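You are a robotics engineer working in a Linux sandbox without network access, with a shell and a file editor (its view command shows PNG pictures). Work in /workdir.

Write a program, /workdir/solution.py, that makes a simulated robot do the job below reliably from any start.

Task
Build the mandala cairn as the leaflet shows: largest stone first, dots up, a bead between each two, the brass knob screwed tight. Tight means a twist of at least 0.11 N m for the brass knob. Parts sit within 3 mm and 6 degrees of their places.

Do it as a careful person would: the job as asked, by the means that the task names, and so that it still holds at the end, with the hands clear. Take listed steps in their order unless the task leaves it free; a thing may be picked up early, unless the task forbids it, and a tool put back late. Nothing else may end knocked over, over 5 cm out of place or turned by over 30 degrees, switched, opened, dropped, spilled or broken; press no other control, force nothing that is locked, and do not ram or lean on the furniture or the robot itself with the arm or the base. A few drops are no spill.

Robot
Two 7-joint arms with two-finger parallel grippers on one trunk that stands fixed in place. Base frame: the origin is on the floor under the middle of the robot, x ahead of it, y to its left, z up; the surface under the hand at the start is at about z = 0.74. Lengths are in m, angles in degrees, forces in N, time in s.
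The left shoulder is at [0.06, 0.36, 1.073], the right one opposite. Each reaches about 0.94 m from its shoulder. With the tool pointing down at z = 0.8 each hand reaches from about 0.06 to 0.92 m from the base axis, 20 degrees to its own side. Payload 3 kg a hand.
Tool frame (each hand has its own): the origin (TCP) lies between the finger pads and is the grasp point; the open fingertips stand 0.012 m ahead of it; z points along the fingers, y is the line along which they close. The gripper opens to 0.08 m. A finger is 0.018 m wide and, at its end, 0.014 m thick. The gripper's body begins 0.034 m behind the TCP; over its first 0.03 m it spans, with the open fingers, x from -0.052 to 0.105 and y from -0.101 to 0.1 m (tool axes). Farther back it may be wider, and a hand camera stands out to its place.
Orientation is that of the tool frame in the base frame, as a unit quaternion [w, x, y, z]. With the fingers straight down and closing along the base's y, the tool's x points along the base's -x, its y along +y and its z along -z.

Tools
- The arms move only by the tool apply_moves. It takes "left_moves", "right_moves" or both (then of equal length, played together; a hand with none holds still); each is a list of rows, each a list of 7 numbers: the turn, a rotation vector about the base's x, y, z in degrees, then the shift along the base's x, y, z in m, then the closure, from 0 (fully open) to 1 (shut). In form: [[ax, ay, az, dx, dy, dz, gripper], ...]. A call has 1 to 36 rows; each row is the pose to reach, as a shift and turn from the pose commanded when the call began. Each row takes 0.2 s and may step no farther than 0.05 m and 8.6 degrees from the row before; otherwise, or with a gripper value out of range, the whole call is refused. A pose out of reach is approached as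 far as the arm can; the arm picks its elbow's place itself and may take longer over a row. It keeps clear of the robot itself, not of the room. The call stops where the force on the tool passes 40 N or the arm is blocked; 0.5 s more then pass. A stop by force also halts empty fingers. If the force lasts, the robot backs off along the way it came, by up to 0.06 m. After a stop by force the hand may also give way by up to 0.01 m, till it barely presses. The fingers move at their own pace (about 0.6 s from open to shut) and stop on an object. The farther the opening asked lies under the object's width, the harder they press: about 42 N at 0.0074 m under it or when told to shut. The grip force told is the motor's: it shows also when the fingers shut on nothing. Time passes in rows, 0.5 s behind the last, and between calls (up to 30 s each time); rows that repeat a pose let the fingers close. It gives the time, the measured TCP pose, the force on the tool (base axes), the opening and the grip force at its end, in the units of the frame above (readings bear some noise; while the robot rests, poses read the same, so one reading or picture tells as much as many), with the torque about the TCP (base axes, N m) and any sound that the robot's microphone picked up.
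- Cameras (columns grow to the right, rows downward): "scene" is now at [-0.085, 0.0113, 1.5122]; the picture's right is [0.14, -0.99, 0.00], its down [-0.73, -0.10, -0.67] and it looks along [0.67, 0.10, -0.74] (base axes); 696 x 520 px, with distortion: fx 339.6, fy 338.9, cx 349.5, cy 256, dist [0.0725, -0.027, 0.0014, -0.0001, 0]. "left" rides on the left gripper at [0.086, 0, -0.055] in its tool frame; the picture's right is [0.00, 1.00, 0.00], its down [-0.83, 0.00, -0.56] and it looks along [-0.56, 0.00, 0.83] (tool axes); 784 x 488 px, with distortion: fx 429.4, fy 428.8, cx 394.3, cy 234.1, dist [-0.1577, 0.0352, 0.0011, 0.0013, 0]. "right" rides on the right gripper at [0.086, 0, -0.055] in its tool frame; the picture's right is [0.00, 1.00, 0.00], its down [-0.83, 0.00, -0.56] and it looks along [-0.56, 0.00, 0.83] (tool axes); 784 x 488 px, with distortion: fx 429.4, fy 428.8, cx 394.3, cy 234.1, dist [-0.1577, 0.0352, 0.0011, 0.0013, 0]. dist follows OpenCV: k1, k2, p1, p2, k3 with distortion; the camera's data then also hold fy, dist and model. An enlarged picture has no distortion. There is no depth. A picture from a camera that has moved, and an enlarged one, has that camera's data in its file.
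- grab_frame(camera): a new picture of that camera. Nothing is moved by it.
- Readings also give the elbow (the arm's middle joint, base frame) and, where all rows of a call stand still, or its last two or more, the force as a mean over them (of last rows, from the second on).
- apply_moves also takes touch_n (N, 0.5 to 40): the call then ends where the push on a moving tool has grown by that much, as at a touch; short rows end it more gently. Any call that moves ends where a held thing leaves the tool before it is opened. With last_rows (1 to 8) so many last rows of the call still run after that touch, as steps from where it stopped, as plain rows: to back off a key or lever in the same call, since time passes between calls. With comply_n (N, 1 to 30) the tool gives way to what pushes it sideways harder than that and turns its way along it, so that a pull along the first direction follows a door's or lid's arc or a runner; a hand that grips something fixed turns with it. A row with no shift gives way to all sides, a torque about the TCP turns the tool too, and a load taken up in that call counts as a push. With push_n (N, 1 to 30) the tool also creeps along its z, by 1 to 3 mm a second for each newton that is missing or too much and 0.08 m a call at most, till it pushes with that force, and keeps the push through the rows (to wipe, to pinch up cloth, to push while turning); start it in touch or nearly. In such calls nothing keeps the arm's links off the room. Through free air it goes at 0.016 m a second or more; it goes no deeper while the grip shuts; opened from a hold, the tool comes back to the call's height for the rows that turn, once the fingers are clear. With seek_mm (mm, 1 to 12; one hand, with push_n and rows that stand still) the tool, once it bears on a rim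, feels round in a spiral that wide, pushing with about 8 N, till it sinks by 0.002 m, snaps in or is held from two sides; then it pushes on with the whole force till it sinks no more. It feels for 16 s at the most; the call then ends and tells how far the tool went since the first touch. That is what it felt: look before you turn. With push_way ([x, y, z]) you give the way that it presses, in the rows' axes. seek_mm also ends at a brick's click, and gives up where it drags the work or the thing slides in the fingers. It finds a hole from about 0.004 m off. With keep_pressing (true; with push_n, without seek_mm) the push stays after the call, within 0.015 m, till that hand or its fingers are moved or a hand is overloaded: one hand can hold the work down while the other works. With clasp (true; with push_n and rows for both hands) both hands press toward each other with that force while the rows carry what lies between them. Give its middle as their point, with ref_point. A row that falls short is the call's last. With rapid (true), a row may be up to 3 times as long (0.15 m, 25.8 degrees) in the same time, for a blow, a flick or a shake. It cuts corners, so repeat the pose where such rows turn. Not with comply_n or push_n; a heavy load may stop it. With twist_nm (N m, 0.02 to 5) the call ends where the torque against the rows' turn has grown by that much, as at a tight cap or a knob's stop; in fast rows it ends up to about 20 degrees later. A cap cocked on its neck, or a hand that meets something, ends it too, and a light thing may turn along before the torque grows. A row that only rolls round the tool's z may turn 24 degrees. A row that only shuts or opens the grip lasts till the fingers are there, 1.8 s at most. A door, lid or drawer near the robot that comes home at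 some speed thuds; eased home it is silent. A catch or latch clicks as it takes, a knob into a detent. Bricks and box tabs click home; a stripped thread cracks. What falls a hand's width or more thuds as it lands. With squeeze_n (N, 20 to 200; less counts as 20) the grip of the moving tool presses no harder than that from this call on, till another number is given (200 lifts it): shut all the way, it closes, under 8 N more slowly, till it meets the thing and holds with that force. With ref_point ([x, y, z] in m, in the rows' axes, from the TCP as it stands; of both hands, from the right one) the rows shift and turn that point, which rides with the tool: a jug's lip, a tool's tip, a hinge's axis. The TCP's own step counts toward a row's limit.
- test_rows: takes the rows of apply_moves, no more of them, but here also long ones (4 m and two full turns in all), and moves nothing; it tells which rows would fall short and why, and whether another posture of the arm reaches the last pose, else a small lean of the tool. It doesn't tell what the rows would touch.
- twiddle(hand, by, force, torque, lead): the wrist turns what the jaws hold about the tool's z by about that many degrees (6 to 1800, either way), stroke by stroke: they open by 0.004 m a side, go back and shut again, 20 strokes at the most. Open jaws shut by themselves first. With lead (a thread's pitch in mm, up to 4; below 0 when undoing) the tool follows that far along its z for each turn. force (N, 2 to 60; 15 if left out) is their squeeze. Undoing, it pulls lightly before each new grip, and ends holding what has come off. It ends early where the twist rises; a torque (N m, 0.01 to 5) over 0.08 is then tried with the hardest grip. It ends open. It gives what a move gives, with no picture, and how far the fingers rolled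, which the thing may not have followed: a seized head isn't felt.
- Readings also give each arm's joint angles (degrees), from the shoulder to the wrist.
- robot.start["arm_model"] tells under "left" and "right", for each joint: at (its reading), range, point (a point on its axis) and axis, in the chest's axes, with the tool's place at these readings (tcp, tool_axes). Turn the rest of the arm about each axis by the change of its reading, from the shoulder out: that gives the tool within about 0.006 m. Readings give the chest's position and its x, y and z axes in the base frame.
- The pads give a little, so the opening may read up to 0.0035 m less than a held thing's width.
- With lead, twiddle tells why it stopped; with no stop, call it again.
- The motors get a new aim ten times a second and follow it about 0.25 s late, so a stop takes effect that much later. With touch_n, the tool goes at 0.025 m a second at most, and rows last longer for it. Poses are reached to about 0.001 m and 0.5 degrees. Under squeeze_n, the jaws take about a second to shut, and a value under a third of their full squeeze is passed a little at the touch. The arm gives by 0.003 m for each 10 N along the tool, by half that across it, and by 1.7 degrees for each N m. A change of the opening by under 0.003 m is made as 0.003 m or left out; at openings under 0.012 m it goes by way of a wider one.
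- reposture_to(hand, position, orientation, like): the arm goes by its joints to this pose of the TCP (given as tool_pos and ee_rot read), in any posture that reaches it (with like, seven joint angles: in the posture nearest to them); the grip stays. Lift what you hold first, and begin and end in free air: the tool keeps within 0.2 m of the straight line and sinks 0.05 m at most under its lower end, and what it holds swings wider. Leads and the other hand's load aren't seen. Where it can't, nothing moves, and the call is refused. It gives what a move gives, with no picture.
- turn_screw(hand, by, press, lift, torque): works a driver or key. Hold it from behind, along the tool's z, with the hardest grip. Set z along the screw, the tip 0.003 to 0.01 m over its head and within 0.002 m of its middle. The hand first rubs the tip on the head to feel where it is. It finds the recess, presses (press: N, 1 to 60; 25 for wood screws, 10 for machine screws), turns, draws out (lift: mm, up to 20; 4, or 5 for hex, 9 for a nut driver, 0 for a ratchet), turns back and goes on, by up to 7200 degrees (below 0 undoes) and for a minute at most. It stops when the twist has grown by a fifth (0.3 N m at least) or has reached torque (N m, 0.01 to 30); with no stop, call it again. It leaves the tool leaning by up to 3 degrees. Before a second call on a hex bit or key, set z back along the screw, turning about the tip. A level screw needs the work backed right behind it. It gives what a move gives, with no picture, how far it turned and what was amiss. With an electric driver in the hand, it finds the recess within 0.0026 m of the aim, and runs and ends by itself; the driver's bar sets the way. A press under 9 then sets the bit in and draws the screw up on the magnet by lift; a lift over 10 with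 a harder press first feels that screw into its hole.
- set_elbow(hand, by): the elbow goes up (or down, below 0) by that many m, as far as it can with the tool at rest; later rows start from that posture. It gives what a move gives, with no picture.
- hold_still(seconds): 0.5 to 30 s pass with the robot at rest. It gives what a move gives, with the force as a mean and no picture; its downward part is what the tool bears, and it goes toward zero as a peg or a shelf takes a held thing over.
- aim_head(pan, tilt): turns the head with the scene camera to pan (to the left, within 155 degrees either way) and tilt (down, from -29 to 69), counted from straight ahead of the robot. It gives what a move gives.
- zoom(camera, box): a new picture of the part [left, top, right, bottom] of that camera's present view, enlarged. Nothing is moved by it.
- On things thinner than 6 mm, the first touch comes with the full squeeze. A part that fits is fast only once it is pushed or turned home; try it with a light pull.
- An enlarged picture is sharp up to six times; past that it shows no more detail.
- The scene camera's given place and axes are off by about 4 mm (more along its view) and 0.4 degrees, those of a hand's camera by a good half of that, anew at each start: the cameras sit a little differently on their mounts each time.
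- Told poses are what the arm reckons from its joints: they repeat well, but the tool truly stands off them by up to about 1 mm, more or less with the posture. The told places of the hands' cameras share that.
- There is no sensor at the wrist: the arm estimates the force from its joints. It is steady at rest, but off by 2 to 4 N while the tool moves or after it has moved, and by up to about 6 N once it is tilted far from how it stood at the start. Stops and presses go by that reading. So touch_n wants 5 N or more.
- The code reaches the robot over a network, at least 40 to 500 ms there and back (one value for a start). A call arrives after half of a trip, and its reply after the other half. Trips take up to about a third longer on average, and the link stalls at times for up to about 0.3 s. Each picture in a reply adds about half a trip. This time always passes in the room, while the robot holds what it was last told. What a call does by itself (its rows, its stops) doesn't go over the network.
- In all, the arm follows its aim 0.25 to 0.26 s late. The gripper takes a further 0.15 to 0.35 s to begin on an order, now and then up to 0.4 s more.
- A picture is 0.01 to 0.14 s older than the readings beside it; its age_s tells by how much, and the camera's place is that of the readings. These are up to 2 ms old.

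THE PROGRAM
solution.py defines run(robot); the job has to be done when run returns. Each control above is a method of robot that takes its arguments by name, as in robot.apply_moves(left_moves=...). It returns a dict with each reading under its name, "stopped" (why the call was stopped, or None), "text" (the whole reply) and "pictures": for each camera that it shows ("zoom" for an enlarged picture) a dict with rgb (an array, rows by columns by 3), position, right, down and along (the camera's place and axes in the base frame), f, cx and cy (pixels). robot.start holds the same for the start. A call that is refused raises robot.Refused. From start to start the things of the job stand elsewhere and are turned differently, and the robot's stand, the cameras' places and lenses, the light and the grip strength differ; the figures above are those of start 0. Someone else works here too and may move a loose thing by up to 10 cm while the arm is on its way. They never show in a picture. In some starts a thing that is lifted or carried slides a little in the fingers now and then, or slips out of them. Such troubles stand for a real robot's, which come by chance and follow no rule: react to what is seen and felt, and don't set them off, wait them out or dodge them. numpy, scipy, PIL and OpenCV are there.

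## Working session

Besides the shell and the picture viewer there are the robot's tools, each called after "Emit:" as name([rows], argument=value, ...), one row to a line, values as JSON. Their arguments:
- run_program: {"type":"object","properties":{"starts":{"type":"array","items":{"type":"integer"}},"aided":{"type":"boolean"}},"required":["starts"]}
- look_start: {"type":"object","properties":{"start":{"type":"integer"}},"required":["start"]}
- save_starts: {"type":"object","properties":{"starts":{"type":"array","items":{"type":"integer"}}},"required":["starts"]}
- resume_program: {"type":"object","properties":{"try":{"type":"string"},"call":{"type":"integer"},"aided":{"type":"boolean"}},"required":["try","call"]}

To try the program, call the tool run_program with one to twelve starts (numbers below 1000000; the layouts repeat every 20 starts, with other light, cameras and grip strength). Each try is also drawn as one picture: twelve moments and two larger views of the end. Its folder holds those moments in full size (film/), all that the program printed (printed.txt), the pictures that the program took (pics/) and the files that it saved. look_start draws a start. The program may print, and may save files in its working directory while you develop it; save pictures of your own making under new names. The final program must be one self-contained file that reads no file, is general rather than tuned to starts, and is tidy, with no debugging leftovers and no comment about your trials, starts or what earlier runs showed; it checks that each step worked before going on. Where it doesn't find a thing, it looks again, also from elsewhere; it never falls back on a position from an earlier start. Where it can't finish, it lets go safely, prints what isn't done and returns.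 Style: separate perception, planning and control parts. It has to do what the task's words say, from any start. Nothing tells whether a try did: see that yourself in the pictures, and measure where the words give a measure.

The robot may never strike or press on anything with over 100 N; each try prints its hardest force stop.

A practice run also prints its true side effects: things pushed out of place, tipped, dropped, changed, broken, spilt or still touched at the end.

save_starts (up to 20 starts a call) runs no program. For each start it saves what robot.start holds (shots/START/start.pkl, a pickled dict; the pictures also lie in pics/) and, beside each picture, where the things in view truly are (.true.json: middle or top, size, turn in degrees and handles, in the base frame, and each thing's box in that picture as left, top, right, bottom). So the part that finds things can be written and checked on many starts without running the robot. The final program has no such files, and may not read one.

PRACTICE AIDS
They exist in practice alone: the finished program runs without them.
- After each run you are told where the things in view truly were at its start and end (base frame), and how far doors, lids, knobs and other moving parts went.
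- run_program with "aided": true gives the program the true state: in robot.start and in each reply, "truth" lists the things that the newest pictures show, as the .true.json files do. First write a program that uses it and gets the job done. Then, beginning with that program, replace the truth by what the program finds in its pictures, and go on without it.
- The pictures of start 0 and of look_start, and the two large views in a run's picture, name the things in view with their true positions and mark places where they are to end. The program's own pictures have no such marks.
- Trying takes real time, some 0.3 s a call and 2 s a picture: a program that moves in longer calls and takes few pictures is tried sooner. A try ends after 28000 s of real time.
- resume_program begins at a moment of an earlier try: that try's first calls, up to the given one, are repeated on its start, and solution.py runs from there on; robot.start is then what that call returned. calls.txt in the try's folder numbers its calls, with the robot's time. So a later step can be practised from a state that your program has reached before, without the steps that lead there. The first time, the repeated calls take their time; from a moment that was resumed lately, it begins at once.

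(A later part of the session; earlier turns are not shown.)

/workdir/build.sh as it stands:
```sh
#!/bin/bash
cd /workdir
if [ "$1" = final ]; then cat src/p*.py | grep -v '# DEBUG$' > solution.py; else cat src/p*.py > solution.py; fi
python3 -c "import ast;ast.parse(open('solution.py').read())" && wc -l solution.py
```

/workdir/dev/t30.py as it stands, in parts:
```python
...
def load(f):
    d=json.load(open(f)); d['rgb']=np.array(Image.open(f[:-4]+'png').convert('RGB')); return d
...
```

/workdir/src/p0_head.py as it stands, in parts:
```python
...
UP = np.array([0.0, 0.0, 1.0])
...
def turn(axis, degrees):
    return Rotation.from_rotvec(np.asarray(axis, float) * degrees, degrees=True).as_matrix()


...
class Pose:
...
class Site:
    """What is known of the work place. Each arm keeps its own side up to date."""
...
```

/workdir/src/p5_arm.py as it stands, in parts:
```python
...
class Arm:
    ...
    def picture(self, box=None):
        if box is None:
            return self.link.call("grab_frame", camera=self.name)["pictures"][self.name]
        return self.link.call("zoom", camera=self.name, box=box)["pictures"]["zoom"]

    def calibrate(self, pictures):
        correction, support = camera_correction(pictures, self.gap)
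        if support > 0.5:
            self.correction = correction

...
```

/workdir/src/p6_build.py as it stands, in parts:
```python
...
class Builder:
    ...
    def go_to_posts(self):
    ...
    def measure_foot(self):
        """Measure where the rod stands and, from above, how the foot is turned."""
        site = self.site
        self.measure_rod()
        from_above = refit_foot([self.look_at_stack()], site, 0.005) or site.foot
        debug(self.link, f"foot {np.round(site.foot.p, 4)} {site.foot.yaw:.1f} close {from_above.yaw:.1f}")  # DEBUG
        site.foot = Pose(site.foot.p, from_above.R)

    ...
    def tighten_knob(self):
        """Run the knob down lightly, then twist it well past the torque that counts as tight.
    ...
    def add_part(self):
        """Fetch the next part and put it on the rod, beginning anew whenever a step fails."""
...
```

```bash
cd /workdir && cat src/p4_plan.py && ls runs/031_start2019 && cat runs/031_start2019/printed.txt && cat dev/tools.py | head -80
```

```text
# ======================================================================================
# Planning: paths, viewpoints and grips
# ======================================================================================

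SHOULDER = np.array([0.06, 0.36, 1.073])        # the left one
ARM_SPAN = (0.21, 0.705)        # from the shoulder to the wrist, with the elbow not quite at its ends
WRIST = (0.088, 0.207)          # beside the tool's axis and behind the TCP
ELBOW_UP = [0, 0, 0, 128, 0, 53, 0]             # joint angles with the arm in an upright plane
FULL_OPENING = 0.08
FINGERTIP = 0.012               # ahead of the TCP
PALM = 0.034                    # behind the TCP
BODY = (-0.055, 0.108)          # along the tool's x, from the back of the hand to its camera
GRIP_HEIGHT = 0.016             # of the TCP over the underside of a part
LOOK_HEIGHT = 0.045             # over the grip, for the last look at a part

# Tightening the knob drags the upper stones clockwise, so they are laid ahead by as much.
HEAD_START = {"teal": 0.7, "purple": 1.8, "red": 4.0}


def facing(yaw, lean=0.0):
    """The tool's axes with the fingers down. At yaw 0 the camera is on the robot's side.

    A lean turns the hand about the line along which the fingers close, and raises the camera.
    """
    return turn(UP, yaw) @ np.diag([-1.0, 1.0, -1.0]) @ turn((0, 1, 0), lean)


def wrist_yaw(axes, side):
    """The yaw of these tool axes, counted within the range that this arm's wrist covers."""
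    return wrap(heading(axes[:, 1]) - 90 + 40 * side) - 40 * side


def in_reach(site, side, tool):
    """Whether this arm gets to the pose, without leaning out toward what stands beside the table."""
    wrist = tool.apply([0, 0, -WRIST[1]])
    x, y, z = wrist - SHOULDER * [1, side, 1]
    out = np.hypot(x, y) - WRIST[0]
    leans_out = side * (wrist - site.base)[1] > 0.33 and side * (wrist - tool.p)[1] > 0.02
    return out > ARM_SPAN[0] and np.hypot(out, z) < ARM_SPAN[1] and not leans_out


def within_wrist_range(axes, side):
    return abs(wrist_yaw(axes, side) + 70 * side) <= 140


def at_height(pose, z):
    return pose.shifted(UP * (z - pose.p[2]))


def aloft(site, tool):
    """This pose at the height where the hand carries a part clear of everything on the board."""
    return at_height(tool, site.tip[2] + 0.05 + 0.04 * np.hypot(*tool.R[:2, 2]))


def turned_about(pose, point, degrees):
    spin = turn(UP, degrees)
    return Pose(point + spin @ (pose.p - point), spin @ pose.R)


def angle_between(one, other):
    return float(np.degrees(Rotation.from_matrix(one.R @ other.R.T).magnitude()))


def path(start, goal, side, stride):
    """Poses on the straight way, both ends included, with the wrist turning the way that it can."""
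    yaws = [wrist_yaw(pose.R, side) for pose in (start, goal)]
    leans = [Rotation.from_matrix(facing(yaw).T @ pose.R) for yaw, pose in zip(yaws, (start, goal))]
    lean = (leans[0].inv() * leans[1]).as_rotvec()
    turning = abs(yaws[1] - yaws[0]) + np.degrees(np.linalg.norm(lean))
    steps = int(np.ceil(max(np.linalg.norm(goal.p - start.p) / stride, turning / 8.4, 1)))
    return [Pose(start.p + t * (goal.p - start.p), facing(yaws[0] + t * (yaws[1] - yaws[0]))
                 @ (leans[0] * Rotation.from_rotvec(t * lean)).as_matrix())
            for t in np.linspace(0, 1, steps + 1)]


def way_over(site, side, goal):
    """The poses aloft that lead over the goal. The wrist turns before it leans, to stay in reach."""
    upright = aloft(site, Pose(goal.p, facing(min(wrist_yaw(goal.R, side) * side, 60) * side)))
    if angle_between(upright, goal) > 30 and in_reach(site, side, upright):
        return [upright, aloft(site, goal)]
    return [aloft(site, goal)]


def post(site, side):
    """Where a hand waits, clear of the other one, with its half of the board in view."""
    return Pose(site.base + [-0.13, 0.3 * side, 0.27], facing(0))


def lookouts(site, side):
    """Further places to look from, for a part that is hidden or has strayed."""
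    return [Pose(site.base + [x, y * side, 0.3], facing(yaw * side))
            for x, y, yaw in ((-0.02, 0.22, -50), (-0.22, 0.1, 0), (-0.03, 0.42, 0))]


def work_axes(site, side):
    """The tool's axes over the rod: the camera on the arm's own side, along the foot."""
    return facing(-90 * side + wrap(site.foot.yaw + 90 * side, 180))


def rod_viewpoints(site, side):
    """Two poses from which the camera sees the rod's tip past a part in the fingers.

    They lie beyond the rod, so for a far rod the camera is swung round to its far side.
    """
    for swing in range(0, 106, 15):
        axes = turn(UP, -swing * side) @ work_axes(site, side)
        poses = [Pose(site.tip + axes @ [-0.05, y, -0.05], axes) for y in (-0.045 * side, 0.045 * side)]
        if all(in_reach(site, side, pose) for pose in poses):
            break
    return poses


def part_viewpoints(site, side, point):
    """Two poses from which the camera sees a fallen part, if can be from the shoulder's side."""
    for swing in (0, -50, -100, -150):
        axes = facing(heading(point - SHOULDER * [1, side, 1]) + swing * side)
        poses = [aloft(site, Pose(point + axes @ [0.08, y, 0], axes)) for y in (-0.06, 0.06)]
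        if within_wrist_range(axes, side) and all(in_reach(site, side, pose) for pose in poses):
            return poses
    return []


def stack_viewpoint(site, side):
    axes = work_axes(site, side)
    return Pose(site.tip + axes @ [0.035, 0, -0.05], axes)


def tool_for(site, side, load, underside_z):
    """The tool pose that holds its load level, in line with the rod and turned like the foot."""
    middle = np.append(site.tip[:2], underside_z + load.shape.height / 2)
    yaw = site.foot.yaw + HEAD_START.get(load.shape.colour, 0)
    choices = [Pose(middle, turn(UP, yaw + half_turn)) @ load.pose.inverse() for half_turn in (0, 180)]
    return min(choices, key=lambda tool: abs(wrist_yaw(tool.R, side) + 90 * side))


def turn_wanted(seat, pose):
    """How far a part in this pose has yet to be turned about the rod."""
    if seat.shape.is_round:
        return 0.0
    return wrap(seat.pose.yaw + HEAD_START.get(seat.shape.colour, 0) - pose.yaw, 180)


def in_line(seat, pose):
    return pose is not None and abs(turn_wanted(seat, pose)) < 4


def body_depth(axes):
    """How far under the TCP the hand's body reaches when it leans like this."""
    return -min(axes[2] @ [x, 0, -PALM] for x in BODY)


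def clearance(tool, opening, obstacles):
    """The least room beside the hand while it comes straight down to this pose."""
    x, y, z = tool.inverse().apply(obstacles).T
    # fingertips, shanks, palm and camera mount: from x to x, half width along y, foremost z
    boxes = ((-0.009, 0.009, opening / 2 + 0.014, FINGERTIP), (-0.011, 0.011, opening / 2 + 0.028, -0.014),
             (-0.032, 0.032, 0.102, -PALM), (*BODY, 0.045, -PALM))
    room = 1.0
    for back, front, half_width, foremost in boxes:
        beside = np.maximum(np.maximum(back - x, x - front), np.abs(y) - half_width)
        room = min(room, beside[z < foremost + 0.003].min(initial=1.0))
    return room


def righting(load, side):
    """The tool's axes at which a held part is set down most nearly upright, and its tilt then.

    A stone that is stood on its end must lean well over, so that it settles on its underside.
    """
    ways = [(30, 0), (30, -25), (100, 45), (100, 65 if load.shape.is_round else 85)]
    tilts = [(Pose(np.zeros(3), facing(0, lean)) @ load.pose).tilt for _, lean in ways]
    best = int(np.argmin(np.maximum(tilts, 24))) if load.shape.is_round or min(tilts) < 77 else 0
    return facing(ways[best][0] * side, ways[best][1]), tilts[best]


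@dataclass
class Grip:
    tool: Pose
    lean: float
    opening: float
    width: float


def grips_on(part):
    """Grips from above, all round the part and at several leans, each with what speaks against it."""
    shape = part.shape
    along = part.pose.R[:, 2 if shape.is_round else 0]
    for lean in (0, -25, -40, -50):
        place = part.pose.p + UP * (GRIP_HEIGHT - shape.height / 2 - 0.003 * np.sin(np.radians(lean)))
        for turned in range(0, 360, 15):
            axes = facing(heading(along) + turned, lean)
            slant = np.degrees(np.arcsin(min(abs(along @ axes[:, 1]), 1)))
            width = np.ptp(part.body() @ axes[:, 1])
            for opening in np.minimum([width + 0.024, width + 0.012], FULL_OPENING):
                if opening - width >= 0.007:
                    cost = 0.06 * slant + 0.02 * abs(lean) + 40 * (0.024 - opening + width)
                    yield cost, Grip(Pose(place, axes), lean, opening, width)


def plan_grip(site, side, part, liked_yaw):
    """The best grip for which there is room: straight down and across a stone, if that will do."""
    obstacles, choices = site.obstacles(part), []
    for cost, grip in grips_on(part):
        tool = grip.tool
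        if not (within_wrist_range(tool.R, side) and tool.p[2] - body_depth(tool.R) > site.base[2] + 0.002
                and in_reach(site, side, tool) and in_reach(site, side, aloft(site, tool))):
            continue
        room = clearance(tool, grip.opening, obstacles)
        if room > -0.002:
            tilt = righting(Part(part.shape, tool.inverse() @ part.pose), side)[1]
            cost += 400 * max(0.007 - room, 0) + 0.05 * tilt + abs(wrist_yaw(tool.R, side) - liked_yaw) / 200
            choices.append((cost, grip))
    return min(choices, key=lambda choice: choice[0])[1] if choices else None


def plan_release(site, side, load, obstacles):
    """Where the hand sets a fallen part down: a place on the board with room for both."""
    axes = righting(load, side)[0]
    height = max(-np.min(load.body() @ axes[2]) - 0.002, body_depth(axes) + 0.003)

    def merit(tool):
        round_load = np.linalg.norm((obstacles - tool.p)[:, :2], axis=1).min() - load.shape.length / 2
        for_hand = min(clearance(tool, FULL_OPENING, obstacles), round_load, 0.004)
        return in_reach(site, side, tool), for_hand, min(round_load, 0.07)

    spots = ((-0.11, 0.05), (-0.11, 0.12), (-0.05, 0.15), (0.05, 0.15), (-0.05, 0.25), (0.05, 0.25))
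    return max((Pose(site.base + [x, y * side, height], axes) for x, y in spots), key=merit)


def plan_pinch(side, stone):
    """A grip across a threaded stone, with the hand leaning so that it clears the rod's tip.

    A hand that lies nearly level takes a stone at its middle, but the foot leaves no room for
    that at the lowest one.
    """
    yaw = -90 * side + wrap(stone.pose.yaw + 90 * side, 180)
    if stone.shape is CAIRN[0]:
        return Pose(stone.pose.p + UP * 0.008 - level(yaw) * 0.028, facing(yaw, -40))
    return Pose(stone.pose.p + UP * 0.006 - level(yaw) * 0.008, facing(yaw + 180, 70))
calls.txt
film
film.png
pics
printed.txt
solution.py
  32.2 s  the blue stone does not lie as it was seen
  84.5 s  the blue stone is on the rod
 123.8 s  the bead is on the rod
 147.6 s  the teal stone slipped out of the fingers
 161.0 s  the teal stone is not on the rod
 211.0 s  the teal stone is on the rod
 247.2 s  the bead is on the rod
 288.3 s  the purple stone is on the rod
 326.0 s  the bead is on the rod
 366.2 s  the red stone is on the rod
 396.3 s  the knob caught on the rod
 419.3 s  the brass knob is on the rod
 663.8 s  the cairn is built and the knob is tight
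import glob,pickle,json,os,sys,numpy as np,cv2,time
from PIL import Image
np.set_printoptions(precision=4,suppress=True,linewidth=170)
SRC=''.join(open(f).read() for f in sorted(glob.glob('/workdir/src/p*.py')))
exec(compile(SRC,'solution','exec'),globals())
def loadp(f):
    d=pickle.load(open(f,'rb')); l=d['last']; p=d['p']
    d['h']=h=min(('left','right'),key=lambda h:np.linalg.norm(np.array(l[h+'_tool_pos'])-p['position']))
    d['gap']=l[h+'_finger_gap']; return d
def loadpng(f):
    p=json.load(open(f[:-4]+'.json')); p['rgb']=np.array(Image.open(f).convert('RGB')); return p
def draw(view,items,crop=None,size=(600,400),text='',edges=None):
    pts=[]
    for shape,pose in items:
        P,N=(edges or edges_of)(shape,pose,view); pts.append(view.project(pose.apply(P)))
    pts=np.vstack(pts) if pts else np.zeros((0,2))
    if crop is None or not len(pts): lo=np.zeros(2); s=min(size[0]/view.size[0],size[1]/view.size[1])
    else:
        c=(pts.min(0)+pts.max(0))/2; ext=np.ptp(pts,axis=0)*crop+4; s=min(size[0]/ext[0],size[1]/ext[1]); lo=c-np.array(size)/2/s
    im=cv2.warpAffine(view.rgb[:,:,::-1],np.array([[s,0,-lo[0]*s],[0,s,-lo[1]*s]]),size,flags=cv2.INTER_CUBIC)
    for u in (pts-lo)*s: cv2.circle(im,tuple(np.round(u*16).astype(int)),14,(0,255,0),-1,cv2.LINE_AA,4)
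    cv2.putText(im,text,(3,14),0,0.45,(0,255,255),1); return im
def sheet(ims,cols,out='/workdir/pics/a.png'):
    ims=list(ims)
    while len(ims)%cols: ims.append(np.zeros_like(ims[0]))
    cv2.imwrite(out,np.vstack([np.hstack(ims[i:i+cols]) for i in range(0,len(ims),cols)]))
SH={'blue':BLUE,'teal':TEAL,'purple':PURPLE,'red':RED,'bead':BEAD,'knob':KNOB,'foot':FOOT}
def start_corr(s):
    d=pickle.load(open(f'/workdir/shots/{s}/start.pkl','rb'))
    return {h:camera_correction([d['pictures'][h]],d[h+'_finger_gap'])[0] for h in('left','right')}
def mkview(f,C):
    d=loadp(f); v=View(d['p'],C[d['h']]); tool=v.told@CAMERA_IN_TOOL.inverse(); hide_fingers(v,tool,d['gap']); return v,tool,d
def hide_fingers(v,tool,gap): v.hidden=without_fingers(v,gap).hidden
def _hide(self,pts): self.hidden=self.without([pts]).hidden
View.hide=_hide
```

```bash
cd /workdir && cat src/p3_find.py
```

```text
# ======================================================================================
# Perception: finding things on the work board
# ======================================================================================

# Log ratios red/green and blue/green of each colour, less those of the wood it lies on.
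HUES = {"red": (1.28, 0.3), "purple": (0.49, 1.23), "blue": (-0.38, 0.49), "teal": (-1.57, 0.26),
        "brass": (0.28, -1.7), "grey": (-0.1, 0.22)}


def oval(half_length, half_width, yaw, radius):
    """A square mask of the given radius, in cells, with an ellipse in its middle."""
    cells = np.stack(np.mgrid[-radius:radius + 1, -radius:radius + 1], -1) @ turn(UP, yaw)[:2, :2]
    return (np.hypot(cells[..., 0] / half_length, cells[..., 1] / half_width) <= 1).astype(np.float32)


class TopView:
    """A view spread out on a level plane, with its tones counted from those of the wood."""

    def __init__(self, view, middle, half, step):
        self.step = step
        ticks = [np.arange(-h, h, step) for h in half]
        self.points = middle + np.stack(np.meshgrid(*ticks, [0.0], indexing="ij"), -1)[:, :, 0]
        pixels = view.project(self.points)
        self.seen = view.shows(pixels)
        blur = blur_for(0.5 * step * view.scale(middle))
        self.tones = cv2.remap(view.tones(blur), pixels.astype(np.float32), None, cv2.INTER_LINEAR)
        if self.seen.any():
            self.tones -= np.median(self.tones[self.seen], axis=0)

    def cells(self, length):
        return max(int(round(length / self.step)), 1)

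    def likeness(self, colour):
        """For each cell, from 0 to 1: how much it looks like that colour."""
        red, blue = HUES[colour]
        full = np.hypot(red, blue)
        along, across = (self.tones[..., 1:] @ way / full for way in ((red, blue), (-blue, red)))
        like = np.clip(along / (0.25 * full) - 0.8, 0, 1) * (np.abs(across) < 0.05 + 0.5 * along)
        return (like * (along < 3 * full) * self.seen).astype(np.float32)

    def peaks(self, score, count, apart, least):
        """The cells where the score is highest, so far apart."""
        score, found = score.copy(), []
        while len(found) < count and score.max() > least:
            found.append(np.unravel_index(np.argmax(score), score.shape))
            cv2.circle(score, (int(found[-1][1]), int(found[-1][0])), self.cells(apart), 0, -1)
        return found

    def blobs(self, shape, count):
        """Likely poses of the shape: patches of its size whose border has its colour."""
        like = self.likeness(shape.colour)
        a, b, rim = shape.length / 2 / self.step, shape.width / 2 / self.step, 0.008 / self.step
        radius = int(a + 3 * rim)
        yaws, scores = range(0, 1 if shape.is_round else 180, 15), []
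        for yaw in yaws:
            inside = oval(a, b, yaw, radius) - oval(0.65 * a, 0.65 * b, yaw, radius)
            around = oval(a + 2.5 * rim, b + 2.5 * rim, yaw, radius) - oval(a + rim, b + rim, yaw, radius)
            scores.append(cv2.filter2D(like, -1, inside / inside.sum() - around / around.sum(),
                                       borderType=cv2.BORDER_CONSTANT))
        scores = np.array(scores)
        return [Pose(self.points[at], turn(UP, yaws[np.argmax(scores[:, at[0], at[1]])]))
                for at in self.peaks(scores.max(0), count, shape.length, 0.4)]

    def holes(self, shape, count, bare):
        """Likely places of a bead: a dark spot in a ring of wood that is unpainted over this width."""
        light = cv2.GaussianBlur(self.tones[..., 0], (0, 0), 1.2 * MM / self.step)
        painted = np.max([self.likeness(colour) for colour in HUES], axis=0) > 0.8
        painted = cv2.blur(painted.astype(np.float32), (self.cells(bare),) * 2) > 0.3
        wall = np.where(painted | ~self.seen, -9, light)
        round_it = [np.roll(wall, tuple(at), (0, 1))
                    for at in np.round(ring(7 * MM, 7 * MM, 0, 12)[:, :2] / self.step).astype(int)]
        depth = np.sort(round_it, axis=0)[1] - light
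        return [Pose(self.points[at]) for at in self.peaks(depth * self.seen, count, shape.width, 0.5)]

    def paper(self):
        """Cells that show white paper, and how far inside its outline each lies."""
        paper = (self.likeness("grey") > 0.5).astype(np.uint8)
        for work, length in ((cv2.MORPH_OPEN, 0.008), (cv2.MORPH_CLOSE, 0.03)):
            paper = cv2.morphologyEx(paper, work, np.ones((self.cells(length),) * 2, np.uint8))
        inside = cv2.distanceTransform(paper | ~self.seen, cv2.DIST_L2, 3) * self.step
        return self.points[paper > 0], inside[paper > 0]


def settle(shape, pose, views, reach, turns=(0,)):
    """Fit a shape that rests on a level surface, from a pose that may be off by reach."""
    step = max(reach / 6, 1 * MM)
    turns = (0,) if shape.is_round and pose.tilt < 45 else turns
    tried = [search(shape, Pose(pose.p, turn(UP, by) @ pose.R), views, [reach, reach, 0], step)
             for by in turns]
    pose = max(tried, key=lambda found: found[1])[0]
    return fit(shape, pose, views, [0.004, 0.004, 0.0007, 0, 0, 8], max(1.5 * step, 2.5 * MM))


def find_foot(view, board_z):
    """The foot's pose, if the view shows it anywhere within the arms' reach."""
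    top = TopView(view, np.array([0.6, 0.0, board_z + FOOT.height / 2]), (0.35, 0.5), 4 * MM)
    found = [settle(FOOT, pose, [view], 0.012, (-8, 0, 8)) for pose in top.blobs(FOOT, 2)]
    return next((pose for pose, support in found if support > 0.8), None)


def sightings(view, shape, middle, half, bare=0.03):
    """Whatever looks like this shape on the level ground round middle, best first."""
    if shape is BEAD:
        top = TopView(view, middle + UP * shape.height * 0.8, half, 1.5 * MM)
        return [Part(shape, *settle(shape, pose.shifted(-UP * shape.height * 0.3), [view], 0.002))
                for pose in top.holes(shape, 4, bare)]
    top = TopView(view, middle + UP * shape.height / 2, half, 2 * MM)
    parts = [Part(shape, *settle(shape, pose, [view], 0.008, (-8, 0, 8))) for pose in top.blobs(shape, 2)]
    return sorted(parts, key=lambda part: -part.support)


def lies_flat(part):
    """Whether a sighting bears out that the part lies flat; of a bead, the hole shows it."""
    return part.shape is BEAD or part.support > 0.65


def shows_dots(view, shape, pose):
    """Whether the face that a stone turns upward is the painted one."""
    rings = [ring(share * shape.length / 2, share * shape.width / 2, shape.height / 2, 40)
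             for share in np.linspace(0.35, 0.7, 8)]
    pixels = view.project(pose.apply(rings))
    tones = cv2.remap(view.tones(1.0), pixels.astype(np.float32), None, cv2.INTER_LINEAR)
    steps = np.linalg.norm(tones - np.roll(tones, 1, axis=1), axis=-1)[view.shows(pixels)]
    return np.count_nonzero(steps > 0.08) >= 0.2 * len(steps)


def rests(shape, yaw):
    """The ways in which a part can come to lie; for a stone, leave aside which face is up."""
    if shape is BEAD:
        return [np.eye(3)]
    if shape is KNOB:
        return [np.eye(3), UPSIDE_DOWN] + [turn(level(way), 90) for way in range(0, 360, 45)]
    flat = [turn(UP, yaw + by) for by in (0, -15, 15)]
    return flat + [turn(level(way), 25) @ flat[0] for way in range(0, 360, 60)]


def find_fallen(views, shape, rough):
    """A part near this rough pose, on whatever it lies and whichever way up, from two close views."""
    tried = []
    for axes in rests(shape, rough.yaw):
        for rise in np.linspace(-0.012, 0.012, 5):
            pose = Pose(rough.p + UP * rise, axes)
            pose, _ = search(shape, pose, views, [0.016, 0.016, 0.003], shape.width / 16)
            pose, _ = fit(shape, pose, views, [0.004] * 3 + [10] * 3, 3.5 * MM)
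            tried.append((pose, np.mean(supports(shape, pose, views, 3.5 * MM))))
    pose, support = max(tried, key=lambda found: found[1] - 0.03 * (found[0].tilt > 8))
    if support < 0.65:
        return None
    if shape.is_round or all(shows_dots(view, shape, pose) for view in views):
        return pose
    return Pose(pose.p, pose.R @ UPSIDE_DOWN)


def find_suspects(view, site, side, shape):
    """Wherever a fallen part may lie: round the cairn, or on its level tops."""
    found = sightings(view.without(site.above(0)), shape, site.base + [0, 0.25 * side, 0], (0.26, 0.3))
    for ground in [Part(FOOT, site.foot), *site.stack()[::2]]:
        over = view.without(site.above(ground.top[2]))
        found += [part for part in sightings(over, shape, ground.top, (0.13, 0.13), 0.004)
                  if ground.lies_under(part.pose.p)]
    return found


def find_leaflet(view, middle, half):
    """Points on the leaflet's face, which leans back from its lower edge."""
    points, inside = TopView(view, middle, half, 4 * MM).paper()
    return points + np.outer(np.minimum(2.5 * inside, 0.3), UP)


def note_side(view, site, side):
    """Enter in the site what the view shows on this side of the rod."""
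    middle, clear = site.base + [-0.02, 0.22 * side, 0], view.without(site.above(0))
    site.loose[side] = [part for shape in site.wanted()
                        for part in sightings(clear, shape, middle, (0.17, 0.24))[:CAIRN.count(shape)]]
    site.leaflet[side] = find_leaflet(clear, site.base + [0.2, 0.18 * side, 0], (0.1, 0.24))


def refit_foot(views, site, reach):
    """The foot as the views show it, if it stands within reach of where it did."""
    foot, support = settle(FOOT, site.foot, [view.without(site.above(0)) for view in views], reach)
    return foot if support > 0.5 else None


def find_tip(views, tip):
    """The top of the rod, if close pictures show it near the place where it is expected.

    The search goes patch by patch, since a stone's dots outscore the rod in a wide one.
    """
    for shift in [np.zeros(3), *ring(0.007, 0.007, 0, 6), *ring(0.013, 0.013, 0, 11)]:
        pose = Pose(tip + shift - UP * ROD_END.height / 2)
        pose, _ = search(ROD_END, pose, views, [0.004, 0.004, 0.004], 1.3 * MM)
        pose, _ = fit(ROD_END, pose, views, [0.003] * 3 + [0] * 3)
        if min(supports(ROD_END, pose, views)) > 0.65:
            return pose.p + UP * ROD_END.height / 2
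    return None


def find_held(view, tool, shape, expected):
    """A part between the fingers, which may have slid and turned from where it is expected."""
    doubt = [0.003] * 3 + [4, 4, 0 if shape.is_round else 4]
    tried = []
    for twist in (0,) if shape.is_round else (0, -8, 8):
        for pitch in (0, -14, 14):
            pose = Pose(expected.p, turn(UP, twist) @ turn(tool.R[:, 1], pitch) @ expected.R)
            pose, score = search(shape, pose, [view], [0.009, 0.001, 0.009], 1 * MM, tool.R)
            tried.append((score - 0.002 * abs(pitch), pose))
    sight = expected.p - view.camera.p
    stayed = max((fit(shape, expected.shifted(share * sight), [view], doubt, 3.5 * MM)
                  for share in (0, -0.02, 0.02)), key=lambda found: found[1])
    slid = fit(shape, max(tried, key=lambda found: found[0])[1], [view], doubt, 3.5 * MM)
    return slid if slid[1] > stayed[1] + 0.03 else stayed


def find_seated(view, shape, seat):
    """A part on the rod at about this seat; it is free to stand higher and to be turned."""
    tried = [search(shape, Pose(seat.p, turn(UP, twist) @ seat.R), [view], [0.001, 0.001, 0.003], 1 * MM)
             for twist in ((0,) if shape.is_round else range(-30, 31, 6))]
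    pose = max(tried, key=lambda found: found[1])[0]
    return fit(shape, pose, [view], [0.001, 0.001, 0.002, 0, 0, 0 if shape.is_round else 6])
```

```bash
cd /workdir && cat dev/askew.py | head -70; echo ------; ls -t dev | head; echo -----; cat runs/030_start2003/solution.py | tail -60; echo ----; awk '{print substr($0,1,170)}' runs/031_start2019/calls.txt | tail -70
```

```text
class Test(Builder):
    def get_bearings(self):
        super().get_bearings()
        self.rng = np.random.default_rng(int(abs(self.site.foot.p[0] * 1e5)))

    def thread(self, seat):
        if seat.shape is not BEAD:
            by = self.rng.choice([-18, -11, -7, 7, 11, 18])
            self.say(f"MISTURN {by}")
            seat = Part(seat.shape, Pose(seat.pose.p, turn(UP, by) @ seat.pose.R))
        super().thread(seat)

    def add_part(self):
        if CAIRN[self.site.threaded] is KNOB:
            raise GiveUp("enough")
        super().add_part()


Builder = Test
------
t30.py
out.png
reach.py
askew.py
t26.py
flip.py
t27.py
tools.py
t25.py
t24.py
-----
import numpy as np
def run(robot):
    def state():
        r = robot.grab_frame(camera="right")
        return " ".join(f"{x['name'].split()[-2][:4]}:{x['yaw']:.0f}" for x in r["truth"] if any(k in x["name"] for k in ("knob", "foot", "stone")))
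    def text(r):
        return " ".join(l for l in r["text"].splitlines() if not l.startswith(("left", "right_", "chest", "head")))
    print("start", state(), robot.start["right_joint angles"][6])
    for by, torque in ((60, 0.15), (30, 0.17), (30, 0.2), (30, 0.25), (30, 0.3), (30, 0.4)):
        r = robot.twiddle(hand="right", by=by, force=25, torque=torque, lead=1.25)
        print(by, torque, text(r), r["right_wrist_torque"], r["right_joint angles"][6], state())
----
193 331.9 s reposture_to
194 332.1 s grab_frame
195 335.6 s apply_moves
196 335.8 s zoom
197 337.5 s apply_moves
198 337.8 s zoom
199 341.8 s apply_moves
200 343.6 s apply_moves
201 343.8 s grab_frame
202 345.3 s apply_moves
203 347.6 s apply_moves
204 349.9 s apply_moves
205 351.9 s apply_moves
206 355.5 s apply_moves
207 355.7 s grab_frame
208 356.1 s zoom
209 358.0 s apply_moves
210 360.9 s apply_moves
211 361.2 s zoom
212 363.6 s apply_moves
213 364.9 s apply_moves
214 366.2 s apply_moves
215 366.5 s grab_frame
216 369.8 s apply_moves
217 370.0 s grab_frame
218 373.5 s apply_moves
219 373.7 s zoom
220 375.4 s apply_moves
221 375.7 s zoom
222 379.2 s apply_moves
223 381.0 s apply_moves
224 381.2 s grab_frame
225 382.7 s apply_moves
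226 384.9 s apply_moves
227 387.0 s apply_moves
228 389.0 s apply_moves
229 391.7 s apply_moves
230 391.9 s grab_frame
231 392.3 s zoom
232 394.1 s apply_moves
233 396.3 s apply_moves
234 397.4 s apply_moves
235 398.8 s apply_moves
236 399.0 s zoom
237 400.7 s apply_moves
238 400.9 s zoom
239 403.1 s apply_moves
240 403.3 s zoom
241 405.1 s apply_moves
242 407.7 s apply_moves
243 409.2 s apply_moves
244 412.4 s apply_moves
245 414.8 s apply_moves
246 416.1 s apply_moves
247 419.3 s apply_moves
248 419.5 s grab_frame
249 421.0 s apply_moves
250 422.6 s apply_moves
251 492.2 s twiddle
252 493.4 s apply_moves
253 562.5 s twiddle
254 563.7 s apply_moves
255 628.7 s twiddle
256 629.9 s apply_moves
257 644.0 s twiddle
258 656.7 s twiddle
259 658.1 s apply_moves
260 660.2 s apply_moves
261 660.5 s grab_frame
262 663.8 s apply_moves
```

```bash
cd /workdir && cat > dev/watch.py <<'EOF'


class WatchLink(Link):
    watching = False

    def call(self, control, **arguments):
        reply = super().call(control, **arguments)
        if self.watching and control in ("apply_moves", "twiddle"):
            truth = self.robot.grab_frame(camera="scene")["truth"]
            state = " ".join(f"{x['name'].split()[-2][:4] if ' ' in x['name'] else x['name']}:{x['yaw']}@{np.round(x.get('middle', x.get('top')), 4)[2]}"
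                             for x in truth if any(k in x["name"] for k in ("knob", "foot", "stone")))
            opts = {k: v for k, v in arguments.items() if "moves" not in k}
            print(f"{reply['time']:6.1f} {control} {opts} L{reply['left_tool_pos'][2]} R{reply['right_tool_pos'][2]} {reply['stopped']} | {state}")
        return reply


def run(robot):
    pictures = {}
    for camera in ("scene", "left", "right"):
        reply = robot.grab_frame(camera=camera)
        pictures.update(reply["pictures"])
    print(reply["truth"][:3])
    readings = dict(robot.hold_still(seconds=0.5))
    readings["pictures"] = pictures
    robot.start = readings
    global Link
    Link = WatchLink
    builder = Builder(robot)
    truth = robot.grab_frame(camera="scene")["truth"]
    foot = [x for x in truth if "foot" in x["name"]][0]
    print(foot)
    builder.site = site = Site(Pose(np.array(foot["middle"]), turn(UP, foot["yaw"])), threaded=7)
    builder.go_to_posts()
    for arm in builder.arms.values():
        arm.calibrate([arm.picture()])
    builder.measure_foot()
    builder.link.watching = True
    builder.add_part()
    builder.tighten_knob()
    builder.go_to_posts()
EOF
python3 - <<'EOF'
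import json,glob
f=sorted(glob.glob('/workdir/shots/0/pics/*.true.json')+glob.glob('/workdir/shots/0/*.true.json'))
print(f)
d=json.load(open(f[-1]))
for x in (d if isinstance(d,list) else d.get('things',d)): print(x)
EOF
```

```text
['/workdir/shots/0/pics/000_left.true.json', '/workdir/shots/0/pics/000_right.true.json', '/workdir/shots/0/pics/000_scene.true.json']
{'name': 'drilled blue stone', 'centre': [0.544, 0.307, 0.759], 'size': [0.088, 0.056, 0.02], 'yaw': 136.0, 'tilt': 0, 'foot_top_z': [0.749, 0.769], 'box': [265, 250, 294, 271]}
{'name': 'wooden bead', 'centre': [0.653, 0.299, 0.756], 'size': [0.022, 0.022, 0.014], 'yaw': -90.0, 'tilt': 0, 'foot_top_z': [0.749, 0.763], 'box': [288, 231, 296, 239]}
{'name': 'drilled teal stone', 'centre': [0.643, -0.171, 0.758], 'size': [0.076, 0.049, 0.019], 'yaw': 10.0, 'tilt': 0, 'foot_top_z': [0.749, 0.768], 'box': [435, 241, 453, 263]}
{'name': 'wooden bead', 'centre': [0.633, -0.079, 0.756], 'size': [0.022, 0.022, 0.014], 'yaw': -136.0, 'tilt': 0, 'foot_top_z': [0.749, 0.763], 'box': [409, 248, 417, 255]}
{'name': 'drilled purple stone', 'centre': [0.643, 0.389, 0.758], 'size': [0.064, 0.042, 0.018], 'yaw': 5.0, 'tilt': 0, 'foot_top_z': [0.749, 0.767], 'box': [256, 226, 271, 243]}
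{'name': 'wooden bead', 'centre': [0.543, 0.389, 0.756], 'size': [0.022, 0.022, 0.014], 'yaw': -90.0, 'tilt': 0, 'foot_top_z': [0.749, 0.763], 'box': [249, 254, 257, 262]}
{'name': 'drilled red stone', 'centre': [0.553, -0.081, 0.757], 'size': [0.052, 0.035, 0.017], 'yaw': -10.0, 'tilt': 0, 'foot_top_z': [0.749, 0.766], 'box': [407, 264, 419, 281]}
{'name': 'brass knob', 'centre': [0.543, -0.171, 0.762], 'size': [0.025, 0.025, 0.026], 'yaw': -90.0, 'tilt': 0, 'foot_top_z': [0.749, 0.774], 'box': [441, 273, 451, 283]}
{'name': 'cairn foot', 'centre': [0.613, 0.109, 0.827], 'size': [0.16, 0.11, 0.157], 'yaw': -90.0, 'tilt': 0, 'foot_top_z': [0.749, 0.906], 'box': [323, 212, 376, 265]}
{'name': 'cairn work board', 'centre': [0.593, 0.109, 0.744], 'size': [0.8, 0.3, 0.009], 'yaw': -90.0, 'tilt': 0, 'foot_top_z': [0.74, 0.749], 'box': [200, 212, 495, 317]}
```

```bash
cd /workdir && python3 - <<'EOF'
s=open('dev/watch.py').read()
s=s.replace("@{np.round(x.get('middle', x.get('top')), 4)[2]}","@{x['centre'][2]}")
s=s.replace('np.array(foot["middle"])','np.array([*foot["centre"][:2], foot["foot_top_z"][0] + 0.014])')
s=s.replace('if "foot" in x["name"]][0]','if "cairn foot" in x["name"]][0]')
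s=s.replace('    print(reply["truth"][:3])\n','')
open('dev/watch.py','w').write(s)
EOF
./build.sh && cat dev/watch.py >> solution.py
```

```text
1530 solution.py
```

Emit:
resume_program(try="031_start2019", call=215, aided=true)

```text
start 2019: the program ran to its end; ended at 694 s after 84 calls; force stops 0; side effects: none; picture: runs/032_start2019/film.png
truly, at the start (base frame, m): drilled blue stone middle [0.603, 0.099, 0.759], turned -15.0 degrees; wooden bead middle [0.703, 0.099, 0.756], turned -90.0 degrees; drilled teal stone middle [0.709, -0.353, 0.758], turned 149.0 degrees; wooden bead middle [0.703, -0.281, 0.756], turned -90.0 degrees; drilled purple stone middle [0.693, 0.189, 0.758], turned 5.0 degrees; wooden bead middle [0.593, 0.189, 0.756], turned -90.0 degrees; drilled red stone middle [0.603, -0.281, 0.757], turned -10.0 degrees; brass knob middle [0.593, -0.371, 0.762], turned -90.0 degrees; cairn foot middle [0.663, -0.091, 0.827], turned -90.0 degrees; cairn work board middle [0.643, -0.091, 0.744], turned -90.0 degrees
truly, at the end (base frame, m): drilled blue stone middle [0.664, -0.091, 0.787], turned -91.0 degrees; wooden bead middle [0.663, -0.091, 0.869], turned -121.0 degrees; drilled teal stone middle [0.663, -0.09, 0.82], turned -91.0 degrees; wooden bead middle [0.664, -0.091, 0.837], turned -72.0 degrees; drilled purple stone middle [0.663, -0.09, 0.853], turned -91.0 degrees; drilled red stone middle [0.663, -0.091, 0.884], turned 89.0 degrees; brass knob middle [0.663, -0.091, 0.905], turned -74.0 degrees; cairn foot middle [0.663, -0.091, 0.827], turned -90.0 degrees; cairn work board middle [0.643, -0.091, 0.744], turned -90.0 degrees
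ue:-91.0@0.787 teal:-89.0@0.82 purp:-88.0@0.853 red:95.0@0.884 bras:-151.0@0.913 cair:-90.0@0.827
 434.4 apply_moves {} L1.0185 R0.913 None | blue:-91.0@0.787 teal:-89.0@0.82 purp:-88.0@0.853 red:95.0@0.884 bras:-151.0@0.913 cair:-90.0@0.827
 505.0 twiddle {'hand': 'right', 'by': 720, 'force': 25, 'torque': 0.06, 'lead': 1.25} L1.0184 R0.9115 None | blue:-91.0@0.787 teal:-89.0@0.82 purp:-88.0@0.853 red:95.0@0.884 bras:-150.0@0.91 cair:-90.0@0.827
 506.5 apply_moves {} L1.0184 R0.9125 None | blue:-91.0@0.787 teal:-89.0@0.82 purp:-88.0@0.853 red:95.0@0.884 bras:-150.0@0.91 cair:-90.0@0.827
 566.4 twiddle {'hand': 'right', 'by': 720, 'force': 25, 'torque': 0.06, 'lead': 1.25} L1.0184 R0.9096 None | blue:-91.0@0.787 teal:-89.0@0.82 purp:-88.0@0.853 red:95.0@0.884 bras:-151.0@0.908 cair:-90.0@0.827
 567.9 apply_moves {} L1.0184 R0.9133 None | blue:-91.0@0.787 teal:-89.0@0.82 purp:-88.0@0.853 red:95.0@0.884 bras:-151.0@0.908 cair:-90.0@0.827
 633.5 twiddle {'hand': 'right', 'by': 720, 'force': 25, 'torque': 0.06, 'lead': 1.25} L1.0185 R0.9109 None | blue:-91.0@0.787 teal:-89.0@0.82 purp:-88.0@0.853 red:95.0@0.884 bras:18.0@0.906 cair:-90.0@0.827
 635.0 apply_moves {} L1.0184 R0.9129 None | blue:-91.0@0.787 teal:-89.0@0.82 purp:-88.0@0.853 red:95.0@0.884 bras:18.0@0.906 cair:-90.0@0.827
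 661.0 twiddle {'hand': 'right', 'by': 720, 'force': 25, 'torque': 0.06, 'lead': 1.25} L1.0185 R0.9128 the twist at the wrist rose to the torque asked for | blue:-91.0@0.787 teal:-90.0@0.82 purp:-90.0@0.853 red:92.0@0.884 bras:-48.0@0.906 cair:-90.0@0.827
 662.5 apply_moves {} L1.0185 R0.9087 None | blue:-91.0@0.787 teal:-90.0@0.82 purp:-90.0@0.853 red:92.0@0.884 bras:-48.0@0.906 cair:-90.0@0.827
 676.0 twiddle {'hand': 'right', 'by': 60, 'force': 25, 'torque': 0.154, 'lead': 1.25} L1.0185 R0.9086 the twist at the wrist rose to the torque asked for | blue:-91.0@0.787 teal:-90.0@0.82 purp:-91.0@0.853 red:90.0@0.884 bras:-65.0@0.905 cair:-90.0@0.827
 689.0 twiddle {'hand': 'right', 'by': 30, 'force': 25, 'torque': 0.22, 'lead': 1.25} L1.0185 R0.9086 the twist at the wrist rose to the torque asked for | blue:-91.0@0.787 teal:-91.0@0.82 purp:-91.0@0.853 red:89.0@0.884 bras:-74.0@0.905 cair:-90.0@0.827
 690.7 apply_moves {} L1.0185 R0.9564 None | blue:-91.0@0.787 teal:-91.0@0.82 purp:-91.0@0.853 red:89.0@0.884 bras:-74.0@0.905 cair:-90.0@0.827
 693.8 apply_moves {} L1.0185 R1.0189 None | blue:-91.0@0.787 teal:-91.0@0.82 purp:-91.0@0.853 red:89.0@0.884 bras:-74.0@0.905 cair:-90.0@0.827
```

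```bash
cd /workdir && cut -c1-220 runs/032_start2019/printed.txt | head -32; cat > dev/peek.py <<'EOF'
def run(robot):
    truth = robot.grab_frame(camera="scene")["truth"]
    print(robot.start["right_tool_pos"], robot.start["right_wrist_force"], robot.start["right_finger_gap"])
    print(" ".join(f"{x['name']}:{x['yaw']}/{x['tilt']}@{x['centre']}" for x in truth if any(k in x["name"] for k in ("knob", "foot", "red", "purple"))))
EOF
cp dev/peek.py solution.py
```

```text
{'name': 'cairn foot', 'centre': [0.663, -0.091, 0.827], 'size': [0.16, 0.11, 0.157], 'yaw': -90.0, 'tilt': 0, 'foot_top_z': [0.749, 0.906]}
 386.6 apply_moves {} L1.0185 R1.0189 None | blue:-91.0@0.787 teal:-89.0@0.82 purp:-88.0@0.853 red:94.0@0.884 bras:-90.0@0.762 cair:-90.0@0.827
 391.0 apply_moves {} L1.0185 R0.9559 None | blue:-91.0@0.787 teal:-89.0@0.82 purp:-88.0@0.853 red:94.0@0.884 bras:-90.0@0.762 cair:-90.0@0.827
 393.4 apply_moves {} L1.0186 R0.9562 None | blue:-91.0@0.787 teal:-89.0@0.82 purp:-88.0@0.853 red:94.0@0.884 bras:-90.0@0.762 cair:-90.0@0.827
 397.3 apply_moves {} L1.0185 R0.9561 None | blue:-91.0@0.787 teal:-89.0@0.82 purp:-88.0@0.853 red:94.0@0.884 bras:-90.0@0.762 cair:-90.0@0.827
 399.4 apply_moves {} L1.0185 R0.8093 None | blue:-91.0@0.787 teal:-89.0@0.82 purp:-88.0@0.853 red:94.0@0.884 bras:-90.0@0.762 cair:-90.0@0.827
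 401.4 apply_moves {} L1.0185 R0.795 None | blue:-91.0@0.787 teal:-89.0@0.82 purp:-88.0@0.853 red:94.0@0.884 bras:-90.0@0.762 cair:-90.0@0.827
 404.1 apply_moves {'touch_n': 10} L1.0185 R0.7643 None | blue:-91.0@0.787 teal:-89.0@0.82 purp:-88.0@0.853 red:94.0@0.884 bras:-90.0@0.762 cair:-90.0@0.827
 406.6 apply_moves {'squeeze_n': 40} L1.0185 R0.7644 None | blue:-91.0@0.787 teal:-89.0@0.82 purp:-88.0@0.853 red:94.0@0.884 bras:-90.0@0.762 cair:-90.0@0.827
 408.9 apply_moves {} L1.0185 R0.9561 None | blue:-91.0@0.787 teal:-89.0@0.82 purp:-88.0@0.853 red:94.0@0.884 bras:-90.0@0.953 cair:-90.0@0.827
 412.0 apply_moves {} L1.0185 R0.9397 None | blue:-91.0@0.787 teal:-89.0@0.82 purp:-88.0@0.853 red:94.0@0.884 bras:-61.0@0.937 cair:-90.0@0.827
 414.7 apply_moves {} L1.0185 R0.9237 None | blue:-91.0@0.787 teal:-89.0@0.82 purp:-88.0@0.853 red:94.0@0.884 bras:-60.0@0.922 cair:-90.0@0.827
 417.2 apply_moves {'touch_n': 7, 'comply_n': 3} L1.0185 R0.9154 stopped in row 8 (right hand): the force on the tool changed by as much as was asked; the commanded pose now lies on the row's line, as far along as the to
 419.2 apply_moves {'push_n': 6} L1.0186 R0.9154 None | blue:-91.0@0.787 teal:-89.0@0.82 purp:-88.0@0.853 red:95.0@0.884 bras:-61.0@0.913 cair:-90.0@0.827
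 422.7 apply_moves {'push_n': 6} L1.0186 R0.915 None | blue:-91.0@0.787 teal:-89.0@0.82 purp:-88.0@0.853 red:95.0@0.884 bras:-151.0@0.913 cair:-90.0@0.827
 425.4 apply_moves {} L1.0185 R0.915 None | blue:-91.0@0.787 teal:-89.0@0.82 purp:-88.0@0.853 red:95.0@0.884 bras:-151.0@0.913 cair:-90.0@0.827
 427.1 apply_moves {} L1.0185 R0.954 None | blue:-91.0@0.787 teal:-89.0@0.82 purp:-88.0@0.853 red:95.0@0.884 bras:-151.0@0.913 cair:-90.0@0.827
 430.6 apply_moves {} L1.0185 R0.9562 None | blue:-91.0@0.787 teal:-89.0@0.82 purp:-88.0@0.853 red:95.0@0.884 bras:-151.0@0.913 cair:-90.0@0.827
 430.6 s  the brass knob is on the rod
 432.5 apply_moves {} L1.0185 R0.9562 None | blue:-91.0@0.787 teal:-89.0@0.82 purp:-88.0@0.853 red:95.0@0.884 bras:-151.0@0.913 cair:-90.0@0.827
 434.4 apply_moves {} L1.0185 R0.913 None | blue:-91.0@0.787 teal:-89.0@0.82 purp:-88.0@0.853 red:95.0@0.884 bras:-151.0@0.913 cair:-90.0@0.827
 505.0 twiddle {'hand': 'right', 'by': 720, 'force': 25, 'torque': 0.06, 'lead': 1.25} L1.0184 R0.9115 None | blue:-91.0@0.787 teal:-89.0@0.82 purp:-88.0@0.853 red:95.0@0.884 bras:-150.0@0.91 cair:-90.0@0.827
 506.5 apply_moves {} L1.0184 R0.9125 None | blue:-91.0@0.787 teal:-89.0@0.82 purp:-88.0@0.853 red:95.0@0.884 bras:-150.0@0.91 cair:-90.0@0.827
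 566.4 twiddle {'hand': 'right', 'by': 720, 'force': 25, 'torque': 0.06, 'lead': 1.25} L1.0184 R0.9096 None | blue:-91.0@0.787 teal:-89.0@0.82 purp:-88.0@0.853 red:95.0@0.884 bras:-151.0@0.908 cair:-90.0@0.827
 567.9 apply_moves {} L1.0184 R0.9133 None | blue:-91.0@0.787 teal:-89.0@0.82 purp:-88.0@0.853 red:95.0@0.884 bras:-151.0@0.908 cair:-90.0@0.827
 633.5 twiddle {'hand': 'right', 'by': 720, 'force': 25, 'torque': 0.06, 'lead': 1.25} L1.0185 R0.9109 None | blue:-91.0@0.787 teal:-89.0@0.82 purp:-88.0@0.853 red:95.0@0.884 bras:18.0@0.906 cair:-90.0@0.827
 635.0 apply_moves {} L1.0184 R0.9129 None | blue:-91.0@0.787 teal:-89.0@0.82 purp:-88.0@0.853 red:95.0@0.884 bras:18.0@0.906 cair:-90.0@0.827
 661.0 twiddle {'hand': 'right', 'by': 720, 'force': 25, 'torque': 0.06, 'lead': 1.25} L1.0185 R0.9128 the twist at the wrist rose to the torque asked for | blue:-91.0@0.787 teal:-90.0@0.82 purp:-90.0@0.853 red:92.0@0.88
 662.5 apply_moves {} L1.0185 R0.9087 None | blue:-91.0@0.787 teal:-90.0@0.82 purp:-90.0@0.853 red:92.0@0.884 bras:-48.0@0.906 cair:-90.0@0.827
 676.0 twiddle {'hand': 'right', 'by': 60, 'force': 25, 'torque': 0.154, 'lead': 1.25} L1.0185 R0.9086 the twist at the wrist rose to the torque asked for | blue:-91.0@0.787 teal:-90.0@0.82 purp:-91.0@0.853 red:90.0@0.88
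 689.0 twiddle {'hand': 'right', 'by': 30, 'force': 25, 'torque': 0.22, 'lead': 1.25} L1.0185 R0.9086 the twist at the wrist rose to the torque asked for | blue:-91.0@0.787 teal:-91.0@0.82 purp:-91.0@0.853 red:89.0@0.884
 690.7 apply_moves {} L1.0185 R0.9564 None | blue:-91.0@0.787 teal:-91.0@0.82 purp:-91.0@0.853 red:89.0@0.884 bras:-74.0@0.905 cair:-90.0@0.827
```

Emit:
resume_program(try="031_start2019", call=233, aided=true)

```text
start 2019: the program ran to its end; ended at 397 s after 1 calls; force stops 0; side effects: cairn knob is still touched; picture: runs/033_start2019/film.png
truly, at the start (base frame, m): drilled blue stone middle [0.603, 0.099, 0.759], turned -15.0 degrees; wooden bead middle [0.703, 0.099, 0.756], turned -90.0 degrees; drilled teal stone middle [0.709, -0.353, 0.758], turned 149.0 degrees; wooden bead middle [0.703, -0.281, 0.756], turned -90.0 degrees; drilled purple stone middle [0.693, 0.189, 0.758], turned 5.0 degrees; wooden bead middle [0.593, 0.189, 0.756], turned -90.0 degrees; drilled red stone middle [0.603, -0.281, 0.757], turned -10.0 degrees; brass knob middle [0.593, -0.371, 0.762], turned -90.0 degrees; cairn foot middle [0.663, -0.091, 0.827], turned -90.0 degrees; cairn work board middle [0.643, -0.091, 0.744], turned -90.0 degrees
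truly, at the end (base frame, m): drilled blue stone middle [0.663, -0.091, 0.787], turned -91.0 degrees; wooden bead middle [0.663, -0.091, 0.869], turned -117.0 degrees; drilled teal stone middle [0.663, -0.091, 0.82], turned -89.0 degrees; wooden bead middle [0.663, -0.091, 0.837], turned -69.0 degrees; drilled purple stone middle [0.663, -0.091, 0.853], turned -88.0 degrees; drilled red stone middle [0.663, -0.091, 0.884], turned 94.0 degrees; brass knob middle [0.664, -0.09, 0.917], turned -45.0 degrees; cairn foot middle [0.663, -0.091, 0.827], turned -90.0 degrees; cairn work board middle [0.643, -0.091, 0.744], turned -90.0 degrees; cairn leaflet middle [0.955, -0.132, 0.873], turned -91.0 degrees
[0.6633, -0.0899, 0.9204] [-1.7, 1.7, -1.0] 0.0238
drilled purple stone:-88.0/0@[0.663, -0.091, 0.853] drilled red stone:94.0/0@[0.663, -0.091, 0.884] cairn foot:-90.0/0@[0.663, -0.091, 0.827]
```

Emit:
resume_program(try="031_start2019", call=245, aided=true)

```text
start 2019: the program ran to its end; ended at 416 s after 1 calls; force stops 0; side effects: none; picture: runs/034_start2019/film.png
truly, at the start (base frame, m): drilled blue stone middle [0.603, 0.099, 0.759], turned -15.0 degrees; wooden bead middle [0.703, 0.099, 0.756], turned -90.0 degrees; drilled teal stone middle [0.709, -0.353, 0.758], turned 149.0 degrees; wooden bead middle [0.703, -0.281, 0.756], turned -90.0 degrees; drilled purple stone middle [0.693, 0.189, 0.758], turned 5.0 degrees; wooden bead middle [0.593, 0.189, 0.756], turned -90.0 degrees; drilled red stone middle [0.603, -0.281, 0.757], turned -10.0 degrees; brass knob middle [0.593, -0.371, 0.762], turned -90.0 degrees; cairn foot middle [0.663, -0.091, 0.827], turned -90.0 degrees; cairn work board middle [0.643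, -0.091, 0.744], turned -90.0 degrees
truly, at the end (base frame, m): drilled blue stone middle [0.663, -0.09, 0.787], turned -91.0 degrees; wooden bead middle [0.662, -0.091, 0.869], turned -117.0 degrees; drilled teal stone middle [0.663, -0.09, 0.82], turned -89.0 degrees; wooden bead middle [0.663, -0.091, 0.837], turned -69.0 degrees; drilled purple stone middle [0.663, -0.09, 0.853], turned -88.0 degrees; drilled red stone middle [0.662, -0.09, 0.884], turned 94.0 degrees; brass knob middle [0.663, -0.09, 0.913], turned -135.0 degrees; cairn foot middle [0.663, -0.09, 0.827], turned -90.0 degrees; cairn work board middle [0.643, -0.091, 0.744], turned -90.0 degrees; cairn leaflet middle [0.955, -0.132, 0.873], turned -91.0 degrees
[0.6636, -0.0906, 0.9159] [-1.7, 2.5, 0.4] 0.0389
drilled purple stone:-88.0/0@[0.663, -0.09, 0.853] drilled red stone:94.0/0@[0.662, -0.09, 0.884] brass knob:-135.0/0@[0.663, -0.09, 0.913] cairn foot:-90.0/0@[0.663, -0.09, 0.827]
```

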